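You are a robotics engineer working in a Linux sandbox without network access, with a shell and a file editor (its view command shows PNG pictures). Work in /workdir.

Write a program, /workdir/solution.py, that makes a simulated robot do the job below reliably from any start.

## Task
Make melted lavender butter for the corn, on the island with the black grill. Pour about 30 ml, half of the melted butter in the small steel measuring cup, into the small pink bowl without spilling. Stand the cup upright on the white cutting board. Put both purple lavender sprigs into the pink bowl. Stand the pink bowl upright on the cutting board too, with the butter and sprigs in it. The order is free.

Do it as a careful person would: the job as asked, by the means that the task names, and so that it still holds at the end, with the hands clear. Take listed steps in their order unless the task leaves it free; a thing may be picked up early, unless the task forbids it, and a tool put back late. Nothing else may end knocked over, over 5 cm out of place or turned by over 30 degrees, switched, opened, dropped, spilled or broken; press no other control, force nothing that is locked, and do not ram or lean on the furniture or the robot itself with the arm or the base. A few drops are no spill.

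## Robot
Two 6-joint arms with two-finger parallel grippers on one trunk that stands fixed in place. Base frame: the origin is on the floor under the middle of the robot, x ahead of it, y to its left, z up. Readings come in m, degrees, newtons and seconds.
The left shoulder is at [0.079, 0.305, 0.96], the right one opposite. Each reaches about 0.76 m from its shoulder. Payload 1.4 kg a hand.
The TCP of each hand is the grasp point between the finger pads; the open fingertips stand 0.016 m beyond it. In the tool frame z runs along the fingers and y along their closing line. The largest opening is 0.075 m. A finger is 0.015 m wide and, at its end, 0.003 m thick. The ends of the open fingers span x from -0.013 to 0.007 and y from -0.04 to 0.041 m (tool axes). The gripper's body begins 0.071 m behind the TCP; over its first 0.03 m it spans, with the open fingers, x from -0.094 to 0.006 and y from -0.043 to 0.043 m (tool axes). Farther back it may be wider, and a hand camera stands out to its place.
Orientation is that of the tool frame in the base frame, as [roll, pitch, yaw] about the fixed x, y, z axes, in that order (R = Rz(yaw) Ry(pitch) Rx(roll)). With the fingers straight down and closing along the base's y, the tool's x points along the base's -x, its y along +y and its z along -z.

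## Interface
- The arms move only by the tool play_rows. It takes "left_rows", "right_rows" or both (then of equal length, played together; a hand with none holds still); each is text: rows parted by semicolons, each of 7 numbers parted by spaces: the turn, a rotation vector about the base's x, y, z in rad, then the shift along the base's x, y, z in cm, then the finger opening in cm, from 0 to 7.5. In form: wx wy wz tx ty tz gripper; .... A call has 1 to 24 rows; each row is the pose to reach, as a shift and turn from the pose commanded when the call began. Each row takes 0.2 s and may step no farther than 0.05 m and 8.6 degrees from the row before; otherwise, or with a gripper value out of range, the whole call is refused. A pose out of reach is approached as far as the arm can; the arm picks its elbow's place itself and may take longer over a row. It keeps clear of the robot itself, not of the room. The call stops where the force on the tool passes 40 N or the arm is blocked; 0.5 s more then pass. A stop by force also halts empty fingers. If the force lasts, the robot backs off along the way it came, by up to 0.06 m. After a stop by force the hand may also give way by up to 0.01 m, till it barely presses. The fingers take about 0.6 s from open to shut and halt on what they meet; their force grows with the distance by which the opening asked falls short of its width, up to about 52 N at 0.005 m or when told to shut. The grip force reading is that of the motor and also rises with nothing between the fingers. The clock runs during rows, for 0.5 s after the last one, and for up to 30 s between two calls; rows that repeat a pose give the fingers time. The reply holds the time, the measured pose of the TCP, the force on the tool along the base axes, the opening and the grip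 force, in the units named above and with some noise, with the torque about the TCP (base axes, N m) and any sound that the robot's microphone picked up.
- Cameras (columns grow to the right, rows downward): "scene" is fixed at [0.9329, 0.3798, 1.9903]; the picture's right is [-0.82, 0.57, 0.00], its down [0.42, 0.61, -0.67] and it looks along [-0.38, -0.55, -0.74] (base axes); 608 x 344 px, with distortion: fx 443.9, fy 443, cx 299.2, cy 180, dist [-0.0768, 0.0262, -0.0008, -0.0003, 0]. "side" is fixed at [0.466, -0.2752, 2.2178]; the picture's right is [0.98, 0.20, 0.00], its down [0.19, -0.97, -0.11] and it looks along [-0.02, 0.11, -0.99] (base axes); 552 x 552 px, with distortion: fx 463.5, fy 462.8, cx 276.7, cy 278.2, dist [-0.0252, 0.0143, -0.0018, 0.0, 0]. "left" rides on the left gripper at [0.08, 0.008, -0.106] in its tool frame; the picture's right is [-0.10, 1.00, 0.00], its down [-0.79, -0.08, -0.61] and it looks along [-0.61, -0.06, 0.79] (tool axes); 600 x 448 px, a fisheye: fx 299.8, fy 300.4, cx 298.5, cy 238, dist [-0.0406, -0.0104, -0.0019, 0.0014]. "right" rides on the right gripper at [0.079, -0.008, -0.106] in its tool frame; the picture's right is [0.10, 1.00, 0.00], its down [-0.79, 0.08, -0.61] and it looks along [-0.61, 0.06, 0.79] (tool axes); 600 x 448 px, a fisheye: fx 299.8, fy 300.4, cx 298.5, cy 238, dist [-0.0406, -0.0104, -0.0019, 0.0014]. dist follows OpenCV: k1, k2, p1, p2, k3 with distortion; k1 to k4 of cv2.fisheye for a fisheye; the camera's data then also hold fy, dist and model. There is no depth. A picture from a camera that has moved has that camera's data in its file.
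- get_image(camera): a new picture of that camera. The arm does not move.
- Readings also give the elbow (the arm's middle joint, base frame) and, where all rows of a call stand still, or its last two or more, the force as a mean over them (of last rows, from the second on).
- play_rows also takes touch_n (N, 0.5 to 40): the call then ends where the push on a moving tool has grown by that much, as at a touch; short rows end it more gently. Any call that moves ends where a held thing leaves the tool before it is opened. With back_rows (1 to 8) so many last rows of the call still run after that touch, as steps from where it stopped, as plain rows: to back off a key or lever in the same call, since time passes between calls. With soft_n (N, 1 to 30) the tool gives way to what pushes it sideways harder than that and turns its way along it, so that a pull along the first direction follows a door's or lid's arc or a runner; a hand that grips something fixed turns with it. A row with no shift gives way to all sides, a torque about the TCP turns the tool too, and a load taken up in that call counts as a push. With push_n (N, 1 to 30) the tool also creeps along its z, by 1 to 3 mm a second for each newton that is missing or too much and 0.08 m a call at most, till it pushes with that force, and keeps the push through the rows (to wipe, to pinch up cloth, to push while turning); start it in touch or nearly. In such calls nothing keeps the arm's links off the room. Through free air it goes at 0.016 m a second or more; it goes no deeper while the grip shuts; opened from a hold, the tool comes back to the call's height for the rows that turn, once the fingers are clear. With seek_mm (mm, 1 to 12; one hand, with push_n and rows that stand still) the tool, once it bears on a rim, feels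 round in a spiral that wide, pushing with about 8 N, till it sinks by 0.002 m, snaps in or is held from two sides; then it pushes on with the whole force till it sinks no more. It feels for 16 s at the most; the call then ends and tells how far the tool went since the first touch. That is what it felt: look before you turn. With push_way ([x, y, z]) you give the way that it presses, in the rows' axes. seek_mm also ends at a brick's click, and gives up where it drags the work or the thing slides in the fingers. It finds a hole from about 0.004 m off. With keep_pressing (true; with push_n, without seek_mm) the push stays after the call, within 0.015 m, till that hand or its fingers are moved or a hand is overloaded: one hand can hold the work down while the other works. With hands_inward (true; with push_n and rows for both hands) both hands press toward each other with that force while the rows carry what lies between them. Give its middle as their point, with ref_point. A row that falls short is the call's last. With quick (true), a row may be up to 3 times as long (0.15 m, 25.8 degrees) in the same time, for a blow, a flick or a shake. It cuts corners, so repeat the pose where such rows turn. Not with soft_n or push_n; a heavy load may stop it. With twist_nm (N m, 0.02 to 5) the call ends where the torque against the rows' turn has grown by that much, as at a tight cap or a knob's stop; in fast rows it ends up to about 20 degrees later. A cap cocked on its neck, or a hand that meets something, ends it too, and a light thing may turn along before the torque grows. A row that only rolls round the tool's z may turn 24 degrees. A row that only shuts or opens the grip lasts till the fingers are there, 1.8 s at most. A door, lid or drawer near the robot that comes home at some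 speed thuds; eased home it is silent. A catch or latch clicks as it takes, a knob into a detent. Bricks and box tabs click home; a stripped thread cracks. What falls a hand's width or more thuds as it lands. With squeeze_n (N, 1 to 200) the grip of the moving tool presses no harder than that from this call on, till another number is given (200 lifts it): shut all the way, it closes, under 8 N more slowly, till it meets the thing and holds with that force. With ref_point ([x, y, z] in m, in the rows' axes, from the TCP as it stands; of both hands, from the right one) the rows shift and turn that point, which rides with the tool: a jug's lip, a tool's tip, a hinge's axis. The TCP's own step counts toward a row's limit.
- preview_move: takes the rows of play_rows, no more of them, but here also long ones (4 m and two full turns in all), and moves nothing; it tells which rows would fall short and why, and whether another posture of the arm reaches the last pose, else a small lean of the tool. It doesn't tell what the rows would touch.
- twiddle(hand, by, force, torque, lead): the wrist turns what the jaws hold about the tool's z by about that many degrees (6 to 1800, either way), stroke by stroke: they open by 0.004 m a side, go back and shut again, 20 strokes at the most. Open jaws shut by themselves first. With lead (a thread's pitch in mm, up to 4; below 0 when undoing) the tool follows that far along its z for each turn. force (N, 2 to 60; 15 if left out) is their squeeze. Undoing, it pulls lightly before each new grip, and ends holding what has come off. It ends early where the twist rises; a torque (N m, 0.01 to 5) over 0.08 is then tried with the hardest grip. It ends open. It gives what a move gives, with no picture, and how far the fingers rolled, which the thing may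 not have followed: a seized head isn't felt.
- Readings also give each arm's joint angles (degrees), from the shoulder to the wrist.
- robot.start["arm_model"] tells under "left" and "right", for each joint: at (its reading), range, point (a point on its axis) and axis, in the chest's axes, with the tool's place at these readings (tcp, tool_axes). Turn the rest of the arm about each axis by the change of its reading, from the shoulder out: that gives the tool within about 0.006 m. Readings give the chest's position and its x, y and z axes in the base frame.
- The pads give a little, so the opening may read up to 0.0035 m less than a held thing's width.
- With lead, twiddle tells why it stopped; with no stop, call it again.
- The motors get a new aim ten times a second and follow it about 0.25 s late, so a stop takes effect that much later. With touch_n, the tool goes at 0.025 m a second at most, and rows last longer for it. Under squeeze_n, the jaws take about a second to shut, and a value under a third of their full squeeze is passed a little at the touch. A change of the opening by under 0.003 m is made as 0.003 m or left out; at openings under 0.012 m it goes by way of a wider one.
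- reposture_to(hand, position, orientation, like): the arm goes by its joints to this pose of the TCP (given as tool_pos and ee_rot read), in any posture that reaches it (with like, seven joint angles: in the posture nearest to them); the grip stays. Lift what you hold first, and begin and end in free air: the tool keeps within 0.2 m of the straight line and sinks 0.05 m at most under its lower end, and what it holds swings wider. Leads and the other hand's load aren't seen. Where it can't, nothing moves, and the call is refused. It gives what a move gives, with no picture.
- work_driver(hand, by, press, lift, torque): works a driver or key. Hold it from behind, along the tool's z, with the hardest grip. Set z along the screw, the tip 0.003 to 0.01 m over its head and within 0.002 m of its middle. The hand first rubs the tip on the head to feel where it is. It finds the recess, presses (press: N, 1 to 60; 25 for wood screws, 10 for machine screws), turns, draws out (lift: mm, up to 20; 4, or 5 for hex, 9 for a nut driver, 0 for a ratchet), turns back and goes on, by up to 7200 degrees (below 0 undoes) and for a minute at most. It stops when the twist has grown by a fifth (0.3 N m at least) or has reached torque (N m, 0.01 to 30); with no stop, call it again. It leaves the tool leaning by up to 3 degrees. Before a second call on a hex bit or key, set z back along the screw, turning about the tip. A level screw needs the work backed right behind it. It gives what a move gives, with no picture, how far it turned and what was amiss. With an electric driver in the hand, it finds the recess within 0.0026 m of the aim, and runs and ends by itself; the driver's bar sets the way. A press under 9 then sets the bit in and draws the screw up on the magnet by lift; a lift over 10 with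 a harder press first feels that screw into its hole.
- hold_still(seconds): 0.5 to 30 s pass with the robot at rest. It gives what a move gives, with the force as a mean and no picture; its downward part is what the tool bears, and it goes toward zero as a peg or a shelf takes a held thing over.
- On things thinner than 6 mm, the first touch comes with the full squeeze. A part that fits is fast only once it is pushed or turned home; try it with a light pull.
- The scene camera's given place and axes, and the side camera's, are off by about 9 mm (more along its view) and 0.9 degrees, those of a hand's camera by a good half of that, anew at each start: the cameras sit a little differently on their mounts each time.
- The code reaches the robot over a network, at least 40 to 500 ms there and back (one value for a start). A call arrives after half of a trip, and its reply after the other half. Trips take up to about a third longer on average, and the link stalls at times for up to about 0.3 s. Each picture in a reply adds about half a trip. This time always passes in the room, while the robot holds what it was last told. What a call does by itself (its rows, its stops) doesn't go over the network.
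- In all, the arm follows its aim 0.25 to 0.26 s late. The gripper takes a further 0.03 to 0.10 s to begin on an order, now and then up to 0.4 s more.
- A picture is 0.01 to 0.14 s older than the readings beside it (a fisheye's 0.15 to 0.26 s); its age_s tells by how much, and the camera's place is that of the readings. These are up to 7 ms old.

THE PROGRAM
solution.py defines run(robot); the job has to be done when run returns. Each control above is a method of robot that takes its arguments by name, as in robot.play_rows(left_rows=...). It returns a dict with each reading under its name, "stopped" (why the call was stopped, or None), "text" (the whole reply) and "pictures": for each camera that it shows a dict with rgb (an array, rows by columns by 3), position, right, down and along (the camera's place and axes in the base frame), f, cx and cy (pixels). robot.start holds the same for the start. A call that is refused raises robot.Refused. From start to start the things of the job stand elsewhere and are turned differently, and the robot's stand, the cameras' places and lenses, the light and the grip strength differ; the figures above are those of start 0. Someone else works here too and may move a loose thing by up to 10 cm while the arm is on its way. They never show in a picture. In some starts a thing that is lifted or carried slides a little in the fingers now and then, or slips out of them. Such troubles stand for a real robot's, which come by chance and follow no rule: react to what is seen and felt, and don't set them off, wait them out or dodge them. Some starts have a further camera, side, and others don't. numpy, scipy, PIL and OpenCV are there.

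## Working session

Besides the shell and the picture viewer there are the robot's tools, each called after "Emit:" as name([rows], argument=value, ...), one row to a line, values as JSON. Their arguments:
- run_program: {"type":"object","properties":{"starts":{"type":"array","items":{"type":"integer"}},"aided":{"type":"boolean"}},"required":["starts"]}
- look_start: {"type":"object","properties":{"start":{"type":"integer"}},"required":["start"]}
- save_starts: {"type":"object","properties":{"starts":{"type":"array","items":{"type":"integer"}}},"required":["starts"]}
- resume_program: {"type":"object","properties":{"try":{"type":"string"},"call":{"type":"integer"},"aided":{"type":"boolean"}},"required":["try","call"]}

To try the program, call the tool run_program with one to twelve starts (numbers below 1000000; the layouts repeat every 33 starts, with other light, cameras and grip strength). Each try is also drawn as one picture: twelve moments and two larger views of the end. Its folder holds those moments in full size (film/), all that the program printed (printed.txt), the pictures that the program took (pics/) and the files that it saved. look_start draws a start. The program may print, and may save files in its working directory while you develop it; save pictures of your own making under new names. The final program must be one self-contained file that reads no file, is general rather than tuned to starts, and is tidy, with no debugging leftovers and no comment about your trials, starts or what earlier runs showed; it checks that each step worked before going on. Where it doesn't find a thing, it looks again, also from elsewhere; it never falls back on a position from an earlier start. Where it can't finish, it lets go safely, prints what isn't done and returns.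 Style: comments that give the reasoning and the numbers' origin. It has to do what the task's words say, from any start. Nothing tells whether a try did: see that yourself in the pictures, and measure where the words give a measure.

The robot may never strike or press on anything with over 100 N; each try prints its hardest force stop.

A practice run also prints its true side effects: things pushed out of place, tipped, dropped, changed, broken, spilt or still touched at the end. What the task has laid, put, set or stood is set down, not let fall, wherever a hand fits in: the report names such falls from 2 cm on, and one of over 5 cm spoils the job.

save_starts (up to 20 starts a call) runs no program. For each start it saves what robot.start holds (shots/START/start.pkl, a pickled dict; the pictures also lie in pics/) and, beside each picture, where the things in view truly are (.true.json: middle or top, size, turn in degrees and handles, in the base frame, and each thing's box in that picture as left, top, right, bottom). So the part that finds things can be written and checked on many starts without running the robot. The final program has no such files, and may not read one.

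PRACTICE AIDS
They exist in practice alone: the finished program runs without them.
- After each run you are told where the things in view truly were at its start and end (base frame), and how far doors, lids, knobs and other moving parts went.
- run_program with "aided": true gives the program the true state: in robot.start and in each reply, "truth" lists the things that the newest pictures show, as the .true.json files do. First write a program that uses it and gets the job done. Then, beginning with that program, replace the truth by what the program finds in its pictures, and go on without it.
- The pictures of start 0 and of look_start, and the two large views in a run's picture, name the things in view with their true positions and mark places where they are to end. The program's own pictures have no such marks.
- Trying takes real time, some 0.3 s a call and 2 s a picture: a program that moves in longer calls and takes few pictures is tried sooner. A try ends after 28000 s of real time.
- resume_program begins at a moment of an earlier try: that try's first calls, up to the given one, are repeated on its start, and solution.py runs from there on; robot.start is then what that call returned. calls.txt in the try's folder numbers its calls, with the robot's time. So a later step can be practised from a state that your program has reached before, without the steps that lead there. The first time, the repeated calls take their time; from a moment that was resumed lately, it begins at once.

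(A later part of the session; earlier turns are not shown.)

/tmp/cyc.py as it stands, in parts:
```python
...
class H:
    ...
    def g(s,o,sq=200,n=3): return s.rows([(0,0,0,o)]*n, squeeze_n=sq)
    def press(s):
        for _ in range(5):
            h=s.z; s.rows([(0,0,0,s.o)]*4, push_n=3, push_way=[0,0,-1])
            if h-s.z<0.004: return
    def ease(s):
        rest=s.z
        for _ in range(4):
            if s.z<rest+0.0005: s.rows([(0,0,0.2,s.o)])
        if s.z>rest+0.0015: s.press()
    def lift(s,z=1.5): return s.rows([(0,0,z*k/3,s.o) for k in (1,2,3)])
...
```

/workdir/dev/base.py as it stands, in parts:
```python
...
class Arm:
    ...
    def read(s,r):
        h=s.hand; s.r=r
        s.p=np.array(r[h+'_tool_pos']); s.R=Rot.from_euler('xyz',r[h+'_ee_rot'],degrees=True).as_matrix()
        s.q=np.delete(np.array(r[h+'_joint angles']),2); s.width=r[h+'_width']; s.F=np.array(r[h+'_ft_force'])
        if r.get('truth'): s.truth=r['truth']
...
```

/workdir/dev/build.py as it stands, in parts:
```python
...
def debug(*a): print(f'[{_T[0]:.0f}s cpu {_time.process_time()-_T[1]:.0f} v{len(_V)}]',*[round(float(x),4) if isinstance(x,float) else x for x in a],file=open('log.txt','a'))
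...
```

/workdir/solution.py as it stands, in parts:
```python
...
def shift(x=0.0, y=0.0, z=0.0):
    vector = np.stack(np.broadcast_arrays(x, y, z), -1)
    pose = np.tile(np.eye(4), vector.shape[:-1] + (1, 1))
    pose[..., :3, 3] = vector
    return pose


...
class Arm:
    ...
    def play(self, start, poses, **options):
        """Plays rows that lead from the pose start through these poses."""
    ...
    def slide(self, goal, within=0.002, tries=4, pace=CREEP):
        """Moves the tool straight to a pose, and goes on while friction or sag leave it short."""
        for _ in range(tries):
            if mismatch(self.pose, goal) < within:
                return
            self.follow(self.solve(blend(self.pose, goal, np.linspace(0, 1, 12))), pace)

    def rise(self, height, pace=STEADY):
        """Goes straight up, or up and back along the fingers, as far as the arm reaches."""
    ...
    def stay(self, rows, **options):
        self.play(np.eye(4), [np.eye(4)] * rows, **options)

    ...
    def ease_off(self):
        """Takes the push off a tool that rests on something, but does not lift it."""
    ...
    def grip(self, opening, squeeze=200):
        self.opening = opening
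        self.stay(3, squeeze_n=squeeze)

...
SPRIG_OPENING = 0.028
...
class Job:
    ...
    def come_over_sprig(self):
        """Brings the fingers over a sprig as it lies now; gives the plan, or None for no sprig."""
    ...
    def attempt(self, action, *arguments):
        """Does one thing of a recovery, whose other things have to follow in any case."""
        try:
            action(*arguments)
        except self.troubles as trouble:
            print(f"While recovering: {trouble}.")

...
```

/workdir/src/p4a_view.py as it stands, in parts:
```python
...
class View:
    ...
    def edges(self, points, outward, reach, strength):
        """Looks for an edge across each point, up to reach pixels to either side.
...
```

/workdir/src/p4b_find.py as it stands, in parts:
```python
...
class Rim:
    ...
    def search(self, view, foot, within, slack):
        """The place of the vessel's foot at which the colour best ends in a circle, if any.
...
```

```bash
cd /workdir; grep -n "def come_over_sprig" -A48 src/p6_job.py; grep -n "FINGERTIP" src/p1*.py src/p2*.py | head -5
```

```text
633:    def come_over_sprig(self):
634-        """Brings the fingers over a sprig as it lies now; gives the plan, or None for no sprig."""
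635-        arm, world, scout = self.arm, self.world, self.scout
636-        for count in range(TRIES):
637-            if not world.sprigs and not scout.locate_sprig():
638-                return None
639-            grasp, pull = self.sprig_plan()
640-            planned = world.sprigs[0]
641-            hover = arm.solve(over_sprig(arm, planned @ grasp))
642-            arm.opening = SPRIG_OPENING if pull is None else 0
643-            arm.go(hover)
644-            view = self.eye.look()
645-            scout.spot(BOWL, view, passing=True)
646-            if not scout.spot_sprigs(view, 0.13):
647-                debug('not seen from hover')
648-                if not scout.locate_sprig():
649-                    return None
650-                arm.go(hover)
651-            sprig = world.sprigs[0]
652-            room = sprig_room(self.eye, sprig, grasp, arm.opening)[0]
653-            debug('hover sprig', (inverse(planned) @ sprig)[:3, 3], angle_between(planned, sprig), room, 'along skew pitch lean', np.r_[1000 * apply(grasp, [(0, 0, 0.016)])[0, 0], wrap(2 * heading(grasp[:2, 1]) - 180) / 2, -np.degrees(np.arcsin(grasp[2, :2]))].round(), pull)
654-            if length((sprig - planned)[:2, 3]) > 2 * MOVED or room <= 0:
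655-                continue
656-            # From low down the fingers hide some or all of it, so that look only counts for a move.
657-            arm.slide(over_sprig(arm, sprig @ grasp, 0.35), 0.01, 1, STEADY)
658-            seen = scout.spot_sprigs(self.eye.look(), 0.13)
659-            debug('low look sprig', world.sprigs[0] is not sprig, (inverse(sprig) @ world.sprigs[0])[:3, 3], angle_between(sprig, world.sprigs[0]))
660-            # Along the sprig, a look tells its place only half as well as across it.
661-            moved = length((inverse(sprig) @ world.sprigs[0])[:2, 3] * [0.5, 1]) > MOVED
662-            if (seen or count > 0) and not moved:
663-                world.sprigs[0] = sprig
664-                return grasp, pull
665-            arm.rise(0.05)
666-        raise Trouble("the sprig does not stay in its place")
667-
668-    def move_sprig(self):
669-        arm, world = self.arm, self.world
670-        if (plan := self.come_over_sprig()) is None:
671-            # One that slipped out of the fingers may have fallen into the bowl.
672-            if not self.bowl_shows(len(world.laid) + 1):
673-                raise Trouble("no loose sprig was found")
674-            world.laid.append(0)
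675-            return
676-        (grasp, pull), sprig = plan, world.sprigs[0]
677-        tool = sprig @ grasp
678-        arm.slide(shift(z=0.018) @ tool, 0.0015)
679-        if not arm.press(tool[2, 3] - 0.012):
680-            raise Trouble("the fingers do not meet the worktop")
681-        debug('pressed', (inverse(sprig) @ arm.pose @ inverse(grasp))[:3, 3])
src/p1_geometry.py:147:FINGERTIP = 0.016                                   # beyond the TCP
```

```bash
cd /workdir; cat > /tmp/w.py <<'E'
import glob,re,numpy as np
rows=[]
for f in sorted(glob.glob('runs/*/log.txt')):
    b=int(f.split('/')[1][:3])
    if b not in (31,32,34,40,41,44,63,80,88): continue
    h=p=None
    for l in open(f):
        m=re.search(r'along skew pitch lean \[([^\]]*)\]',l)
        if m: h=[float(x) for x in m.group(1).split()]
        m=re.search(r'\] pressed \[([^\]]*)\]',l)
        if m: p=[1000*float(x) for x in m.group(1).split()]
        m=re.search(r'\] width ([\d.]+)',l)
        if m and h and p: rows.append([b,int(f.split('start')[1][:3]),*h,*p,1000*float(m.group(1))]); h=p=None
a=np.array(rows); np.save('/tmp/w.npy',a); print(a.shape)
a=a[a[:,-1]>1]
x=a[:,2]+a[:,6]
def tab(name,v,edges):
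    print(name)
    for lo,hi in zip(edges[:-1],edges[1:]):
        s=a[(v>=lo)&(v<hi),-1]
        if len(s): print(f"  {lo:5.0f}..{hi:3.0f} n={len(s):3d} mean {s.mean():.1f} q10 {np.percentile(s,10):.1f} q50 {np.median(s):.1f} q90 {np.percentile(s,90):.1f}  <5.2: {np.mean(s<5.2):.2f} <4.5: {np.sum(s<4.5)}")
tab('along',x,np.arange(-30,40,4)); tab('pitch',a[:,4],np.arange(-45,50,10)); tab('skew',np.abs(a[:,3]),[0,5,20,40]); tab('lean',np.abs(a[:,5]),[0,2,6,10]); tab('batch',a[:,0],[30,33,42,50,70,85,90])
E
python3 /tmp/w.py
```

```text
(220, 10)
along
    -14..-10 n=  4 mean 5.3 q10 4.5 q50 5.4 q90 6.0  <5.2: 0.25 <4.5: 1
    -10.. -6 n= 57 mean 5.7 q10 5.0 q50 5.9 q90 6.1  <5.2: 0.11 <4.5: 4
     -6.. -2 n= 35 mean 5.7 q10 5.1 q50 5.8 q90 6.2  <5.2: 0.14 <4.5: 2
     -2..  2 n=  2 mean 5.6 q10 5.4 q50 5.6 q90 5.7  <5.2: 0.00 <4.5: 0
      2..  6 n= 25 mean 6.0 q10 5.3 q50 6.1 q90 6.5  <5.2: 0.12 <4.5: 0
      6.. 10 n= 69 mean 5.9 q10 5.0 q50 6.1 q90 6.5  <5.2: 0.14 <4.5: 3
     10.. 14 n=  7 mean 6.1 q10 5.9 q50 6.1 q90 6.4  <5.2: 0.00 <4.5: 0
     14.. 18 n=  6 mean 6.0 q10 5.5 q50 6.1 q90 6.2  <5.2: 0.00 <4.5: 0
     18.. 22 n=  9 mean 5.7 q10 4.5 q50 6.4 q90 6.5  <5.2: 0.33 <4.5: 1
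pitch
    -25..-15 n= 15 mean 5.6 q10 4.8 q50 5.8 q90 6.3  <5.2: 0.27 <4.5: 1
    -15.. -5 n=  9 mean 5.6 q10 3.8 q50 6.1 q90 6.3  <5.2: 0.22 <4.5: 2
     -5..  5 n=  5 mean 5.3 q10 4.6 q50 5.4 q90 6.0  <5.2: 0.20 <4.5: 1
      5.. 15 n= 28 mean 5.8 q10 5.2 q50 5.9 q90 6.4  <5.2: 0.11 <4.5: 1
     15.. 25 n= 55 mean 5.9 q10 5.3 q50 6.0 q90 6.5  <5.2: 0.07 <4.5: 2
     25.. 35 n= 32 mean 5.8 q10 5.1 q50 6.0 q90 6.4  <5.2: 0.12 <4.5: 1
     35.. 45 n= 70 mean 5.8 q10 5.0 q50 6.0 q90 6.5  <5.2: 0.14 <4.5: 3
skew
      0..  5 n=201 mean 5.8 q10 5.0 q50 6.0 q90 6.5  <5.2: 0.13 <4.5: 9
      5.. 20 n=  7 mean 6.0 q10 5.7 q50 6.0 q90 6.4  <5.2: 0.00 <4.5: 0
     20.. 40 n=  6 mean 5.2 q10 4.0 q50 5.5 q90 6.2  <5.2: 0.33 <4.5: 2
lean
      0..  2 n=158 mean 5.8 q10 5.0 q50 6.0 q90 6.5  <5.2: 0.13 <4.5: 7
      2..  6 n= 24 mean 5.6 q10 4.3 q50 5.7 q90 6.2  <5.2: 0.21 <4.5: 3
      6.. 10 n= 31 mean 5.8 q10 5.2 q50 5.9 q90 6.4  <5.2: 0.10 <4.5: 1
batch
     30.. 33 n= 49 mean 5.8 q10 4.8 q50 6.0 q90 6.5  <5.2: 0.18 <4.5: 3
     33.. 42 n= 71 mean 5.9 q10 5.4 q50 6.0 q90 6.4  <5.2: 0.04 <4.5: 1
     42.. 50 n= 23 mean 5.7 q10 4.8 q50 6.0 q90 6.3  <5.2: 0.22 <4.5: 2
     50.. 70 n= 24 mean 5.4 q10 4.0 q50 5.6 q90 6.4  <5.2: 0.25 <4.5: 4
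     70.. 85 n= 23 mean 5.9 q10 5.3 q50 5.9 q90 6.5  <5.2: 0.09 <4.5: 0
     85.. 90 n= 24 mean 5.8 q10 5.1 q50 5.9 q90 6.3  <5.2: 0.12 <4.5: 1
```

```bash
cd /workdir; cp /tmp/cyc.py solution.py; cat >> solution.py <<'E'
def run(robot):
    h=H(robot); out=[]
    for k in range(5):
        for j in range(3):
            out.append(h.g(0,6)+f"({h.dt:.1f})"); h.g(1.3)
        print(k, h.z, h.r['right_ft_force'][2], *out); out=[]
        h.rows([(0,0,0.2,1.3)])
E
```

```text
(no output)
```

Emit:
resume_program(try="089_start490", call=123)

```text
start 490: the program ran to its end; ended at 300 s after 35 calls; force stops 0; side effects: lavender sprig broken; picture: runs/129_start490/film.png
truly, at the start (base frame, m): measuring cup middle [0.442, -0.53, 0.946], turned -99.0 degrees; small bowl middle [0.484, -0.242, 0.957], turned 90.0 degrees; cutting board top [0.716, -0.452, 0.924], turned 90.0 degrees; lavender sprig middle [0.326, -0.182, 0.924], turned -172.0 degrees; pink bowl top [0.484, -0.242, 0.927], turned 90.0 degrees; lavender sprig middle [0.363, -0.21, 0.924], turned -180.0 degrees; teaspoon middle [0.325, -0.383, 0.928], turned -83.0 degrees; electric grill cord middle [0.449, 0.484, 0.93]; corn cob middle [0.428, 0.048, 1.077], turned -90.0 degrees; corn cob middle [0.504, 0.076, 1.076], turned 90.0 degrees; grill plate middle [0.542, 0.078, 1.048], turned 90.0 degrees; chicken thigh middle [0.603, 0.168, 1.066]; electric grill middle [0.542, 0.078, 0.98], turned 90.0 degrees; jar cap middle [0.525, -0.659, 1.032], turned 117.0 degrees; lavender jar middle [0.525, -0.659, 0.976], turned 117.0 degrees; tongs middle [0.647, 0.385, 0.935], turned -170.0 degrees
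truly, at the end (base frame, m): measuring cup middle [0.644, -0.548, 0.95], turned -116.0 degrees; small bowl middle [0.484, -0.242, 0.957], turned 90.0 degrees; cutting board top [0.716, -0.452, 0.924], turned 90.0 degrees; lavender sprig middle [0.325, -0.181, 0.924], turned -172.0 degrees; pink bowl top [0.484, -0.242, 0.927], turned 90.0 degrees; lavender sprig middle [0.363, -0.21, 0.924], turned -180.0 degrees; teaspoon middle [0.325, -0.383, 0.928], turned -83.0 degrees; electric grill cord middle [0.449, 0.484, 0.93]; corn cob middle [0.428, 0.048, 1.077], turned -90.0 degrees; corn cob middle [0.504, 0.076, 1.076], turned 90.0 degrees; grill plate middle [0.542, 0.078, 1.048], turned 90.0 degrees; chicken drumstick middle [0.579, -0.004, 1.066]; chicken thigh middle [0.603, 0.168, 1.066]; electric grill middle [0.542, 0.078, 0.98], turned 90.0 degrees; tongs middle [0.647, 0.385, 0.935], turned -170.0 degrees; chicken thigh middle [0.652, -0.009, 1.065]
0 0.9372 0.5 58/9(2.0) 40/7(2.0) 32/22(1.6)
1 0.9374 0.7 29/10(2.1) 29/9(2.1) 29/10(1.8)
2 0.9371 0.8 29/10(1.9) 29/10(1.9) 29/10(1.9)
3 0.9374 0.8 29/10(1.9) 29/11(2.0) 29/11(1.9)
4 0.9372 0.8 29/10(1.9) 29/10(1.9) 29/10(2.3)
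```

```bash
cd /workdir; cat >> /tmp/cyc.py <<'E'
    def R(s):
        from scipy.spatial.transform import Rotation
        return Rotation.from_euler("xyz", s.r['right_ee_rot'], degrees=True).as_matrix()
    def tip(s): return np.array(s.r['right_tool_pos'])+0.016*s.R()[:,2]
    def tilt(s, pitch, lean, along=0):
        y=s.R()[:,1].copy(); y[2]=0; y/=np.linalg.norm(y); x=np.cross(y,[0,0,-1.0])
        goal=s.tip()+along*x; s.lift(2.0)
        w=np.radians(pitch)*y+np.radians(lean)*x; n=6
        s.r=s.robot.play_rows(right_rows="; ".join(" ".join(f"{v:.4f}" for v in w*(k+1)/n)+f" 0 0 0 {s.o}" for k in range(n)), ref_point=[float(v) for v in 0.016*s.R()[:,2]])
        for _ in range(5):
            e=(goal-s.tip())*100
            if np.hypot(*e[:2])<0.12: break
            s.rows([(e[0]*k/2,e[1]*k/2,0,s.o) for k in (1,2)])
        s.press()
        return np.round(s.r['right_ee_rot']), np.round(1000*(s.tip()-goal)@np.array([x,y,[0,0,1]]).T,1)
    def cycles(s,n=8):
        s.g(1.3); s.press(); s.ease(); out=[]
        for j in range(n):
            out.append(s.g(0,6)); 
            if s.w<3.7: break
            s.g(1.3)
        return " ".join(out)
E
cp /tmp/cyc.py solution.py; cat >> solution.py <<'E'
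def run(robot):
    h=H(robot); print(robot.start['right_ee_rot']); print(*h.tilt(-16,0)); print(h.cycles())
E
```

```text
(no output)
```

Emit:
resume_program(try="089_start490", call=120)

```text
start 490: the program ran to its end; ended at 275 s after 24 calls; force stops 0; side effects: lavender sprig is still touched; picture: runs/130_start490/film.png
truly, at the start (base frame, m): measuring cup middle [0.442, -0.53, 0.946], turned -99.0 degrees; small bowl middle [0.484, -0.242, 0.957], turned 90.0 degrees; cutting board top [0.716, -0.452, 0.924], turned 90.0 degrees; lavender sprig middle [0.326, -0.182, 0.924], turned -172.0 degrees; pink bowl top [0.484, -0.242, 0.927], turned 90.0 degrees; lavender sprig middle [0.363, -0.21, 0.924], turned -180.0 degrees; teaspoon middle [0.325, -0.383, 0.928], turned -83.0 degrees; electric grill cord middle [0.449, 0.484, 0.93]; corn cob middle [0.428, 0.048, 1.077], turned -90.0 degrees; corn cob middle [0.504, 0.076, 1.076], turned 90.0 degrees; grill plate middle [0.542, 0.078, 1.048], turned 90.0 degrees; chicken thigh middle [0.603, 0.168, 1.066]; electric grill middle [0.542, 0.078, 0.98], turned 90.0 degrees; jar cap middle [0.525, -0.659, 1.032], turned 117.0 degrees; lavender jar middle [0.525, -0.659, 0.976], turned 117.0 degrees; tongs middle [0.647, 0.385, 0.935], turned -170.0 degrees
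truly, at the end (base frame, m): measuring cup middle [0.644, -0.548, 0.95], turned -116.0 degrees; small bowl middle [0.484, -0.242, 0.957], turned 90.0 degrees; cutting board top [0.716, -0.452, 0.924], turned 90.0 degrees; lavender sprig middle [0.326, -0.183, 0.925], turned -171.0 degrees; pink bowl top [0.484, -0.242, 0.927], turned 90.0 degrees; lavender sprig middle [0.363, -0.21, 0.924], turned -180.0 degrees; teaspoon middle [0.325, -0.383, 0.928], turned -83.0 degrees; electric grill cord middle [0.449, 0.484, 0.93]; corn cob middle [0.428, 0.048, 1.077], turned -90.0 degrees; corn cob middle [0.504, 0.076, 1.076], turned 90.0 degrees; grill plate middle [0.542, 0.078, 1.048], turned 90.0 degrees; chicken thigh middle [0.603, 0.168, 1.066]; chicken drumstick middle [0.579, -0.004, 1.066]; electric grill middle [0.542, 0.078, 0.98], turned 90.0 degrees; tongs middle [0.647, 0.385, 0.935], turned -170.0 degrees; electric grill plug middle [0.4, 0.683, 1.015], turned 0.0 degrees
[179.4, 11.8, -173.5]
[ 179.   28. -173.] [ 0.   0.2 -1. ]
58/10 50/9 47/9 50/8 47/9 47/10 36/8
```

```bash
cd /workdir; cp /tmp/cyc.py solution.py; cat >> solution.py <<'E'
def run(robot):
    h=H(robot); print(*h.tilt(0,6)); print(h.cycles())
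E
```

```text
(no output)
```

Emit:
resume_program(try="089_start490", call=120)

```text
start 490: the program ran to its end; ended at 261 s after 15 calls; force stops 0; side effects: lavender sprig is still touched; picture: runs/131_start490/film.png
truly, at the start (base frame, m): measuring cup middle [0.442, -0.53, 0.946], turned -99.0 degrees; small bowl middle [0.484, -0.242, 0.957], turned 90.0 degrees; cutting board top [0.716, -0.452, 0.924], turned 90.0 degrees; lavender sprig middle [0.326, -0.182, 0.924], turned -172.0 degrees; pink bowl top [0.484, -0.242, 0.927], turned 90.0 degrees; lavender sprig middle [0.363, -0.21, 0.924], turned -180.0 degrees; teaspoon middle [0.325, -0.383, 0.928], turned -83.0 degrees; electric grill cord middle [0.449, 0.484, 0.93]; corn cob middle [0.428, 0.048, 1.077], turned -90.0 degrees; corn cob middle [0.504, 0.076, 1.076], turned 90.0 degrees; grill plate middle [0.542, 0.078, 1.048], turned 90.0 degrees; chicken thigh middle [0.603, 0.168, 1.066]; electric grill middle [0.542, 0.078, 0.98], turned 90.0 degrees; jar cap middle [0.525, -0.659, 1.032], turned 117.0 degrees; lavender jar middle [0.525, -0.659, 0.976], turned 117.0 degrees; tongs middle [0.647, 0.385, 0.935], turned -170.0 degrees
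truly, at the end (base frame, m): measuring cup middle [0.644, -0.548, 0.95], turned -116.0 degrees; small bowl middle [0.484, -0.242, 0.957], turned 90.0 degrees; cutting board top [0.716, -0.452, 0.924], turned 90.0 degrees; lavender sprig middle [0.327, -0.182, 0.924], turned -171.0 degrees; pink bowl top [0.484, -0.242, 0.927], turned 90.0 degrees; lavender sprig middle [0.363, -0.21, 0.924], turned -180.0 degrees; teaspoon middle [0.325, -0.383, 0.928], turned -83.0 degrees; electric grill cord middle [0.449, 0.484, 0.93]; corn cob middle [0.428, 0.048, 1.077], turned -90.0 degrees; corn cob middle [0.504, 0.076, 1.076], turned 90.0 degrees; chicken drumstick middle [0.579, -0.004, 1.066]; grill plate middle [0.542, 0.078, 1.048], turned 90.0 degrees; chicken thigh middle [0.603, 0.168, 1.066]; electric grill middle [0.542, 0.078, 0.98], turned 90.0 degrees; tongs middle [0.647, 0.385, 0.935], turned -170.0 degrees; chicken thigh middle [0.652, -0.009, 1.065]
[-175.   12. -172.] [-1.4  1.1 -2.6]
50/9 4/0
```

```bash
cd /workdir; cp /tmp/cyc.py solution.py; cat >> solution.py <<'E'
def run(robot):
    h=H(robot); print(*h.tilt(0,-6)); print(h.cycles())
E
```

```text
(no output)
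```

Emit:
resume_program(try="089_start490", call=120)

```text
start 490: the program ran to its end; ended at 260 s after 14 calls; force stops 0; side effects: none; picture: runs/132_start490/film.png
truly, at the start (base frame, m): measuring cup middle [0.442, -0.53, 0.946], turned -99.0 degrees; small bowl middle [0.484, -0.242, 0.957], turned 90.0 degrees; cutting board top [0.716, -0.452, 0.924], turned 90.0 degrees; lavender sprig middle [0.326, -0.182, 0.924], turned -172.0 degrees; pink bowl top [0.484, -0.242, 0.927], turned 90.0 degrees; lavender sprig middle [0.363, -0.21, 0.924], turned -180.0 degrees; teaspoon middle [0.325, -0.383, 0.928], turned -83.0 degrees; electric grill cord middle [0.449, 0.484, 0.93]; corn cob middle [0.428, 0.048, 1.077], turned -90.0 degrees; corn cob middle [0.504, 0.076, 1.076], turned 90.0 degrees; grill plate middle [0.542, 0.078, 1.048], turned 90.0 degrees; chicken thigh middle [0.603, 0.168, 1.066]; electric grill middle [0.542, 0.078, 0.98], turned 90.0 degrees; jar cap middle [0.525, -0.659, 1.032], turned 117.0 degrees; lavender jar middle [0.525, -0.659, 0.976], turned 117.0 degrees; tongs middle [0.647, 0.385, 0.935], turned -170.0 degrees
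truly, at the end (base frame, m): measuring cup middle [0.644, -0.548, 0.95], turned -116.0 degrees; small bowl middle [0.484, -0.242, 0.957], turned 90.0 degrees; cutting board top [0.716, -0.452, 0.924], turned 90.0 degrees; lavender sprig middle [0.326, -0.18, 0.924], turned -173.0 degrees; pink bowl top [0.484, -0.242, 0.927], turned 90.0 degrees; lavender sprig middle [0.363, -0.21, 0.924], turned -180.0 degrees; teaspoon middle [0.325, -0.383, 0.928], turned -83.0 degrees; electric grill cord middle [0.449, 0.484, 0.93]; corn cob middle [0.428, 0.048, 1.077], turned -90.0 degrees; corn cob middle [0.504, 0.076, 1.076], turned 90.0 degrees; chicken drumstick middle [0.579, -0.004, 1.066]; grill plate middle [0.542, 0.078, 1.048], turned 90.0 degrees; chicken thigh middle [0.603, 0.168, 1.066]; electric grill middle [0.542, 0.078, 0.98], turned 90.0 degrees; tongs middle [0.647, 0.385, 0.935], turned -170.0 degrees; chicken thigh middle [0.652, -0.009, 1.065]
[ 174.   12. -174.] [-0.4  0.2 -2.4]
58/10 0/0
```

```bash
cd /workdir; cp /tmp/cyc.py solution.py; cat >> solution.py <<'E'
def run(robot):
    h=H(robot); h.g(1.3); h.press(); print(h.z, h.r['right_ft_force'])
    h.rows([(0,0,-0.25,1.3),(0,0,-0.5,1.3)]); print(h.z, h.r['right_ft_force']); out=[]
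    for j in range(8):
        out.append(h.g(0,6)+f"({h.z:.4f})")
        if h.w<3.7: break
        h.g(1.3)
    print(*out)
E
```

```text
(no output)
```

Emit:
resume_program(try="089_start490", call=120)

```text
start 490: the program ran to its end; ended at 272 s after 19 calls; force stops 0; side effects: none; picture: runs/133_start490/film.png
truly, at the start (base frame, m): measuring cup middle [0.442, -0.53, 0.946], turned -99.0 degrees; small bowl middle [0.484, -0.242, 0.957], turned 90.0 degrees; cutting board top [0.716, -0.452, 0.924], turned 90.0 degrees; lavender sprig middle [0.326, -0.182, 0.924], turned -172.0 degrees; pink bowl top [0.484, -0.242, 0.927], turned 90.0 degrees; lavender sprig middle [0.363, -0.21, 0.924], turned -180.0 degrees; teaspoon middle [0.325, -0.383, 0.928], turned -83.0 degrees; electric grill cord middle [0.449, 0.484, 0.93]; corn cob middle [0.428, 0.048, 1.077], turned -90.0 degrees; corn cob middle [0.504, 0.076, 1.076], turned 90.0 degrees; grill plate middle [0.542, 0.078, 1.048], turned 90.0 degrees; chicken thigh middle [0.603, 0.168, 1.066]; electric grill middle [0.542, 0.078, 0.98], turned 90.0 degrees; jar cap middle [0.525, -0.659, 1.032], turned 117.0 degrees; lavender jar middle [0.525, -0.659, 0.976], turned 117.0 degrees; tongs middle [0.647, 0.385, 0.935], turned -170.0 degrees
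truly, at the end (base frame, m): measuring cup middle [0.644, -0.548, 0.95], turned -116.0 degrees; small bowl middle [0.484, -0.242, 0.957], turned 90.0 degrees; cutting board top [0.716, -0.452, 0.924], turned 90.0 degrees; lavender sprig middle [0.325, -0.182, 0.924], turned -172.0 degrees; pink bowl top [0.484, -0.242, 0.927], turned 90.0 degrees; lavender sprig middle [0.363, -0.21, 0.924], turned -180.0 degrees; teaspoon middle [0.325, -0.383, 0.928], turned -83.0 degrees; electric grill cord middle [0.449, 0.484, 0.93]; corn cob middle [0.428, 0.048, 1.077], turned -90.0 degrees; corn cob middle [0.504, 0.076, 1.076], turned 90.0 degrees; chicken drumstick middle [0.579, -0.004, 1.066]; grill plate middle [0.542, 0.078, 1.048], turned 90.0 degrees; chicken thigh middle [0.603, 0.168, 1.066]; electric grill middle [0.542, 0.078, 0.98], turned 90.0 degrees; tongs middle [0.647, 0.385, 0.935], turned -170.0 degrees; chicken thigh middle [0.652, -0.009, 1.065]
0.937 [3.6, 2.1, 6.9]
0.9368 [4.1, 1.8, 9.3]
61/8(0.9367) 54/10(0.9372) 54/9(0.9373) 54/9(0.9373) 54/9(0.9373) 54/9(0.9373) 54/9(0.9373) 54/10(0.9373)
```

```bash
cd /workdir; cp dev/final_v12.py solution.py; for b in 044 063; do f=$(ls -d runs/${b}_* | head -1); grep -n -B9 -A1 "debug('width'" $f/solution.py | cut -c1-130 | tail -12; done; grep -n "def grip" -A4 $(ls -d runs/044_* | head -1)/solution.py
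```

```text
--
2140-            self.scout.locate_sprig()
2141-            debug('now at', (inverse(sprig) @ world.sprigs[0])[:3, 3], angle_between(sprig, world.sprigs[0]))
2142-            return
2143-        # A leaning hand rests on one fingertip, which lifts as it closes: so press in between.
2144-        arm.grip(0.013)
2145-        arm.press(tool[2, 3] - 0.012)
2146-        # Under 8 N the fingers shut slowly, and do not ride up over the thin stem. Once they
2147-        # are on it, they take it firmly.
2148-        arm.grip(0, 6)
2149:        debug('width', arm.width)
2150-        arm.grip(0, 15)
2143-            self.scout.locate_sprig()
2144-            debug('now at', (inverse(sprig) @ world.sprigs[0])[:3, 3], angle_between(sprig, world.sprigs[0]))
2145-            return
2146-        # A leaning hand rests on one fingertip, which lifts as it closes: so press in between.
2147-        arm.grip(0.013)
2148-        arm.press(tool[2, 3] - 0.012)
2149-        # Under 8 N the fingers shut slowly, and do not ride up over the thin stem. Once they
2150-        # are on it, they take it firmly.
2151-        arm.grip(0, 6)
2152:        debug('width', arm.width)
2153-        arm.grip(0, 15)
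543:    def grip(self, opening, squeeze=200):
544-        self.opening = opening
545-        self.stay(3, squeeze_n=squeeze)
546-
547-    def wait(self, seconds):
```

```bash
cd /workdir; sed -n '/def inspect/,$p' src/p6_job.py | tail -n +22; grep -n "^class\|    def " src/p6_job.py | awk -F'def ' '{printf "%s ", ($2==""?$0:$2)}' | sed 's/(self[^)]*)://g'; grep -n "def locate_sprig" -A22 src/p6_job.py
```

```text
        arm = self.arm
        if self.held is not None:
            vessel, origin = self.held
            # A vessel goes back if it has only just been lifted, or is to be taken again:
            # at its old place the hand is known to get at it.
            back = (length((arm.pose @ arm.load.pose - origin)[:2, 3]) < 0.03
                    or vessel is CUP and self.pour in self.left_to_do())
            ways = (lambda: self.stand(origin), self.stand_on_board)
            for way in ways if back else ways[::-1]:
                if self.held is not None and arm.width > EMPTY:
                    self.attempt(way)
        elif arm.load is not None and arm.width > EMPTY:
            self.attempt(self.return_sprig)
        if arm.load is not None and arm.width > EMPTY:
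            self.attempt(arm.press, TOP)
        self.attempt(self.release)
        self.attempt(arm.rise, max(TOP + 0.13 - arm.pose[2, 3], 0.02))
        for vessel in (BOWL, CUP):
            self.attempt(self.scout.locate, vessel)


def run(robot):
    job = Job(robot)
    try:
        job.prepare()
    except job.troubles as trouble:
        print(f"Cannot begin: {trouble}.")
    else:
        job.work()
    for name in job.left_to_do().values():
        print(f"Not done: {name}.")
52:class Scout: __init__ tour survey calibrate find_fixtures find_board_again spot search locate loose_sprigs note_sprigs spot_sprigs sweep locate_sprig into_bowl 293:class Gauge: __init__ likelihood(misses): amounts note poured next_tilt 333:class Job: __init__ prepare on_board left_to_do work stays approach come_over take carry stand release place_worth stand_on_board bowl_grasp dislike(around): bowl_spots move_bowl move_cup pour worth_of(load, needed): aim_cup watch_pool meter tip(to, pace): sprig_plan come_over_sprig move_sprig lay_sprig return_sprig bowl_shows check_sprigs inspect attempt recover 254:    def locate_sprig(self):
255-        """Looks for the first loose sprig, and failing that for any; tells whether it saw one."""
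256-        if self.world.sprigs:
257-            for view in self.search(lambda: self.world.sprigs[0], 0.06, 0):
258-                self.spot(BOWL, view, passing=True)
259-                if self.spot_sprigs(view, 0.2):
260-                    return True
261-        return self.sweep(1)
262-
263-    def into_bowl(self, count):
264-        """Up to so many views down into the bowl, with the place of its foot in each."""
265-        bowl = self.world.at["bowl"][:3, 3]
266-        candidates = self.eye.viewpoints(surround(bowl, 0.09, BOWL_HEIGHT), (0.14, 0.26))
267-        cameras = (tool_pose(self.arm.side, candidates) @ self.eye.mount)[:, None, :3, 3]
268-        floor = BOWL_RIM.lets_see(bowl + ring(0.04, 0.01, 12), cameras, bowl).mean(1)
269-        candidates = candidates[floor >= min(floor.max(initial=0), 0.9)]
270-        for q in spread_out(candidates, self.arm.q, min(count, len(candidates))):
271-            self.arm.go(q)
272-            view = self.eye.look()
273-            if (foot := self.spot(BOWL, view)) is not None:
274-                yield view, foot
275-
276-
```

```bash
cd /workdir; sed -n '/    def prepare/,/    def stays/p' src/p6_job.py; sed -n '/    def release/,/    def place_worth/p' src/p6_job.py; sed -n '/    def sprig_plan/,/    def come_over_sprig/p' src/p6_job.py
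```

```text
    def prepare(self):
        robot, world = self.robot, self.world
        first_glance(robot, world)
        names = ("left", "right") if world.board[1] > 0 else ("right", "left")
        self.arm, idle = (Arm(robot, name, world) for name in names)
        # The robot keeps its hands a quarter of a metre apart, so a near idle arm swings aside.
        if length(idle.pose[:2, 3] - world.at["bowl"][:2, 3]) < 0.55:
            idle.follow(np.linspace(idle.q, np.r_[-85, idle.q[1:]], 20))
        self.eye = Eye(robot, self.arm)
        self.scout = Scout(self.eye)
        self.scout.survey()
        debug('world', world.board, world.grill, world.posts, {k: (v[:3, 3], heading(v[:2, 0])) for k, v in world.at.items()}, [(v[:3, 3], heading(v[:2, 0])) for v in world.sprigs])

    def on_board(self, vessel):
        pose = self.world.at.get(vessel.name)
        return pose is not None and inside_board(pose[:3, 3], self.world.board) > vessel.foot

    def left_to_do(self):
        """The steps that are not done yet, with their names, in the order that suits them."""
        ready = not self.world.unsure
        steps = ((self.pour, "pour the butter", self.poured > 0.8 * WANTED),
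                 (self.move_cup, "stand the cup on the board", ready and self.on_board(CUP)),
                 (self.move_sprig, "put the sprigs into the bowl", len(self.world.laid) > 1),
                 (self.move_bowl, "stand the bowl on the board", ready and self.on_board(BOWL)))
        return {step: name for step, name, done in steps if not done}

    def work(self):
        failures, inspected = Counter(), False
        for _ in range(6 * TRIES):
            names = self.left_to_do()
            steps = [step for step in names if failures[step] < TRIES]
            if inspected and not steps:
                return
            # The pour comes first, since sprigs would hide the pool. Any other step that failed
            # twice waits for the rest, which may clear its way.
            step = min(steps, key=lambda s: failures[s] // 2 * (s != self.pour),
                       default=self.inspect)
            inspected = not steps
            debug('STEP', step.__name__)
            try:
                step()
            except self.troubles as trouble:
                print(f"Could not {names.get(step, 'check the result')} yet: {trouble}.")
                debug('TROUBLE', trouble)
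                failures[step] += 1
                self.recover()

    # -- vessels -----------------------------------------------------------------------------
    def stays(self, vessel, pose):
    def release(self):
        """Opens the fingers, and notes that a vessel that was in them is now under them."""
        arm = self.arm
        if self.held is not None:
            pose = arm.pose @ arm.load.pose
            self.world.at[self.held[0].name] = (shift(*pose[:2, 3], self.world.footing(pose[:3, 3]))
                                                @ turn("z", heading(pose[:2, 0])))
            if self.held[0] is CUP:
                self.scout.cup_sightings = []
        opening = 0.016 if self.held is None else STRADDLE
        self.held = arm.load = None
        arm.grip(max(opening, arm.opening))

    def place_worth(self, vessel, load, keep_free=None):
    def sprig_plan(self):
        """Puts first a sprig that can be taken; gives the grasp, and the pull if it is a rake."""
        sprigs = self.world.sprigs
        # A pinch snaps a sprig round, which can flick one that lies close by. So the one nearer
        # to the island's edge goes first: what it hits flies inward.
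        sprigs.sort(key=lambda pose: pose[0, 3])
        for best in (best_sprig_grasp, best_rake):
            for _ in sprigs:
                if (plan := best(self.eye, sprigs[0], sprigs[1:])) is not None:
                    return plan[1:]
                sprigs.reverse()
        raise Trouble("the hand does not get at the sprig")

    def come_over_sprig(self):
```

```bash
cd /workdir; python3 dev/build.py; cat >> solution.py <<'E'


def _closing(arm, variant):
    if variant == "A":
        arm.ease_off()
    if variant == "B":
        arm.play(np.eye(4), [shift(z=-0.0025), shift(z=-0.005)])
    arm.opening = 0
    t = arm.reply["t"]
    if variant == "C":
        arm.stay(3, squeeze_n=6, push_n=3, push_way=[0, 0, -1])
    else:
        arm.stay(3, squeeze_n=6)
    return arm.reply["t"] - t


def _work(self):
    arm, world = self.arm, self.world
    rng = np.random.default_rng(int(1e4 * abs(world.at["bowl"][0, 3])))
    for n in range(2):
        try:
            plan = self.come_over_sprig()
            if plan is not None and plan[1] is None:
                tool = world.sprigs[0] @ plan[0]
                for k, variant in enumerate(np.concatenate([rng.permutation(list("ABCD")) for _ in range(5)])):
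                    arm.slide(shift(z=0.018) @ tool, 0.0015)
                    arm.press(tool[2, 3] - 0.012)
                    arm.grip(0.013)
                    arm.press(tool[2, 3] - 0.012)
                    try:
                        dt = _closing(arm, variant)
                    except Trouble:
                        dt = -1
                    width = arm.width
                    debug("CYC", n, k, variant, width, arm.reply[arm.name + "_gripper_force"], dt)
                    arm.grip(SPRIG_OPENING)
                    if 0.001 < width < 0.0034:
                        break
            world.laid.append(0)
            world.sprigs.pop(0)
            arm.rise(0.08)
        except self.troubles as trouble:
            debug("TROUBLE", trouble)
            self.attempt(arm.rise, 0.08)


Job.work = _work
Job.left_to_do = lambda self: {}
E
python3 -c "import ast;ast.parse(open('solution.py').read())"
```

```text
(no output)
```

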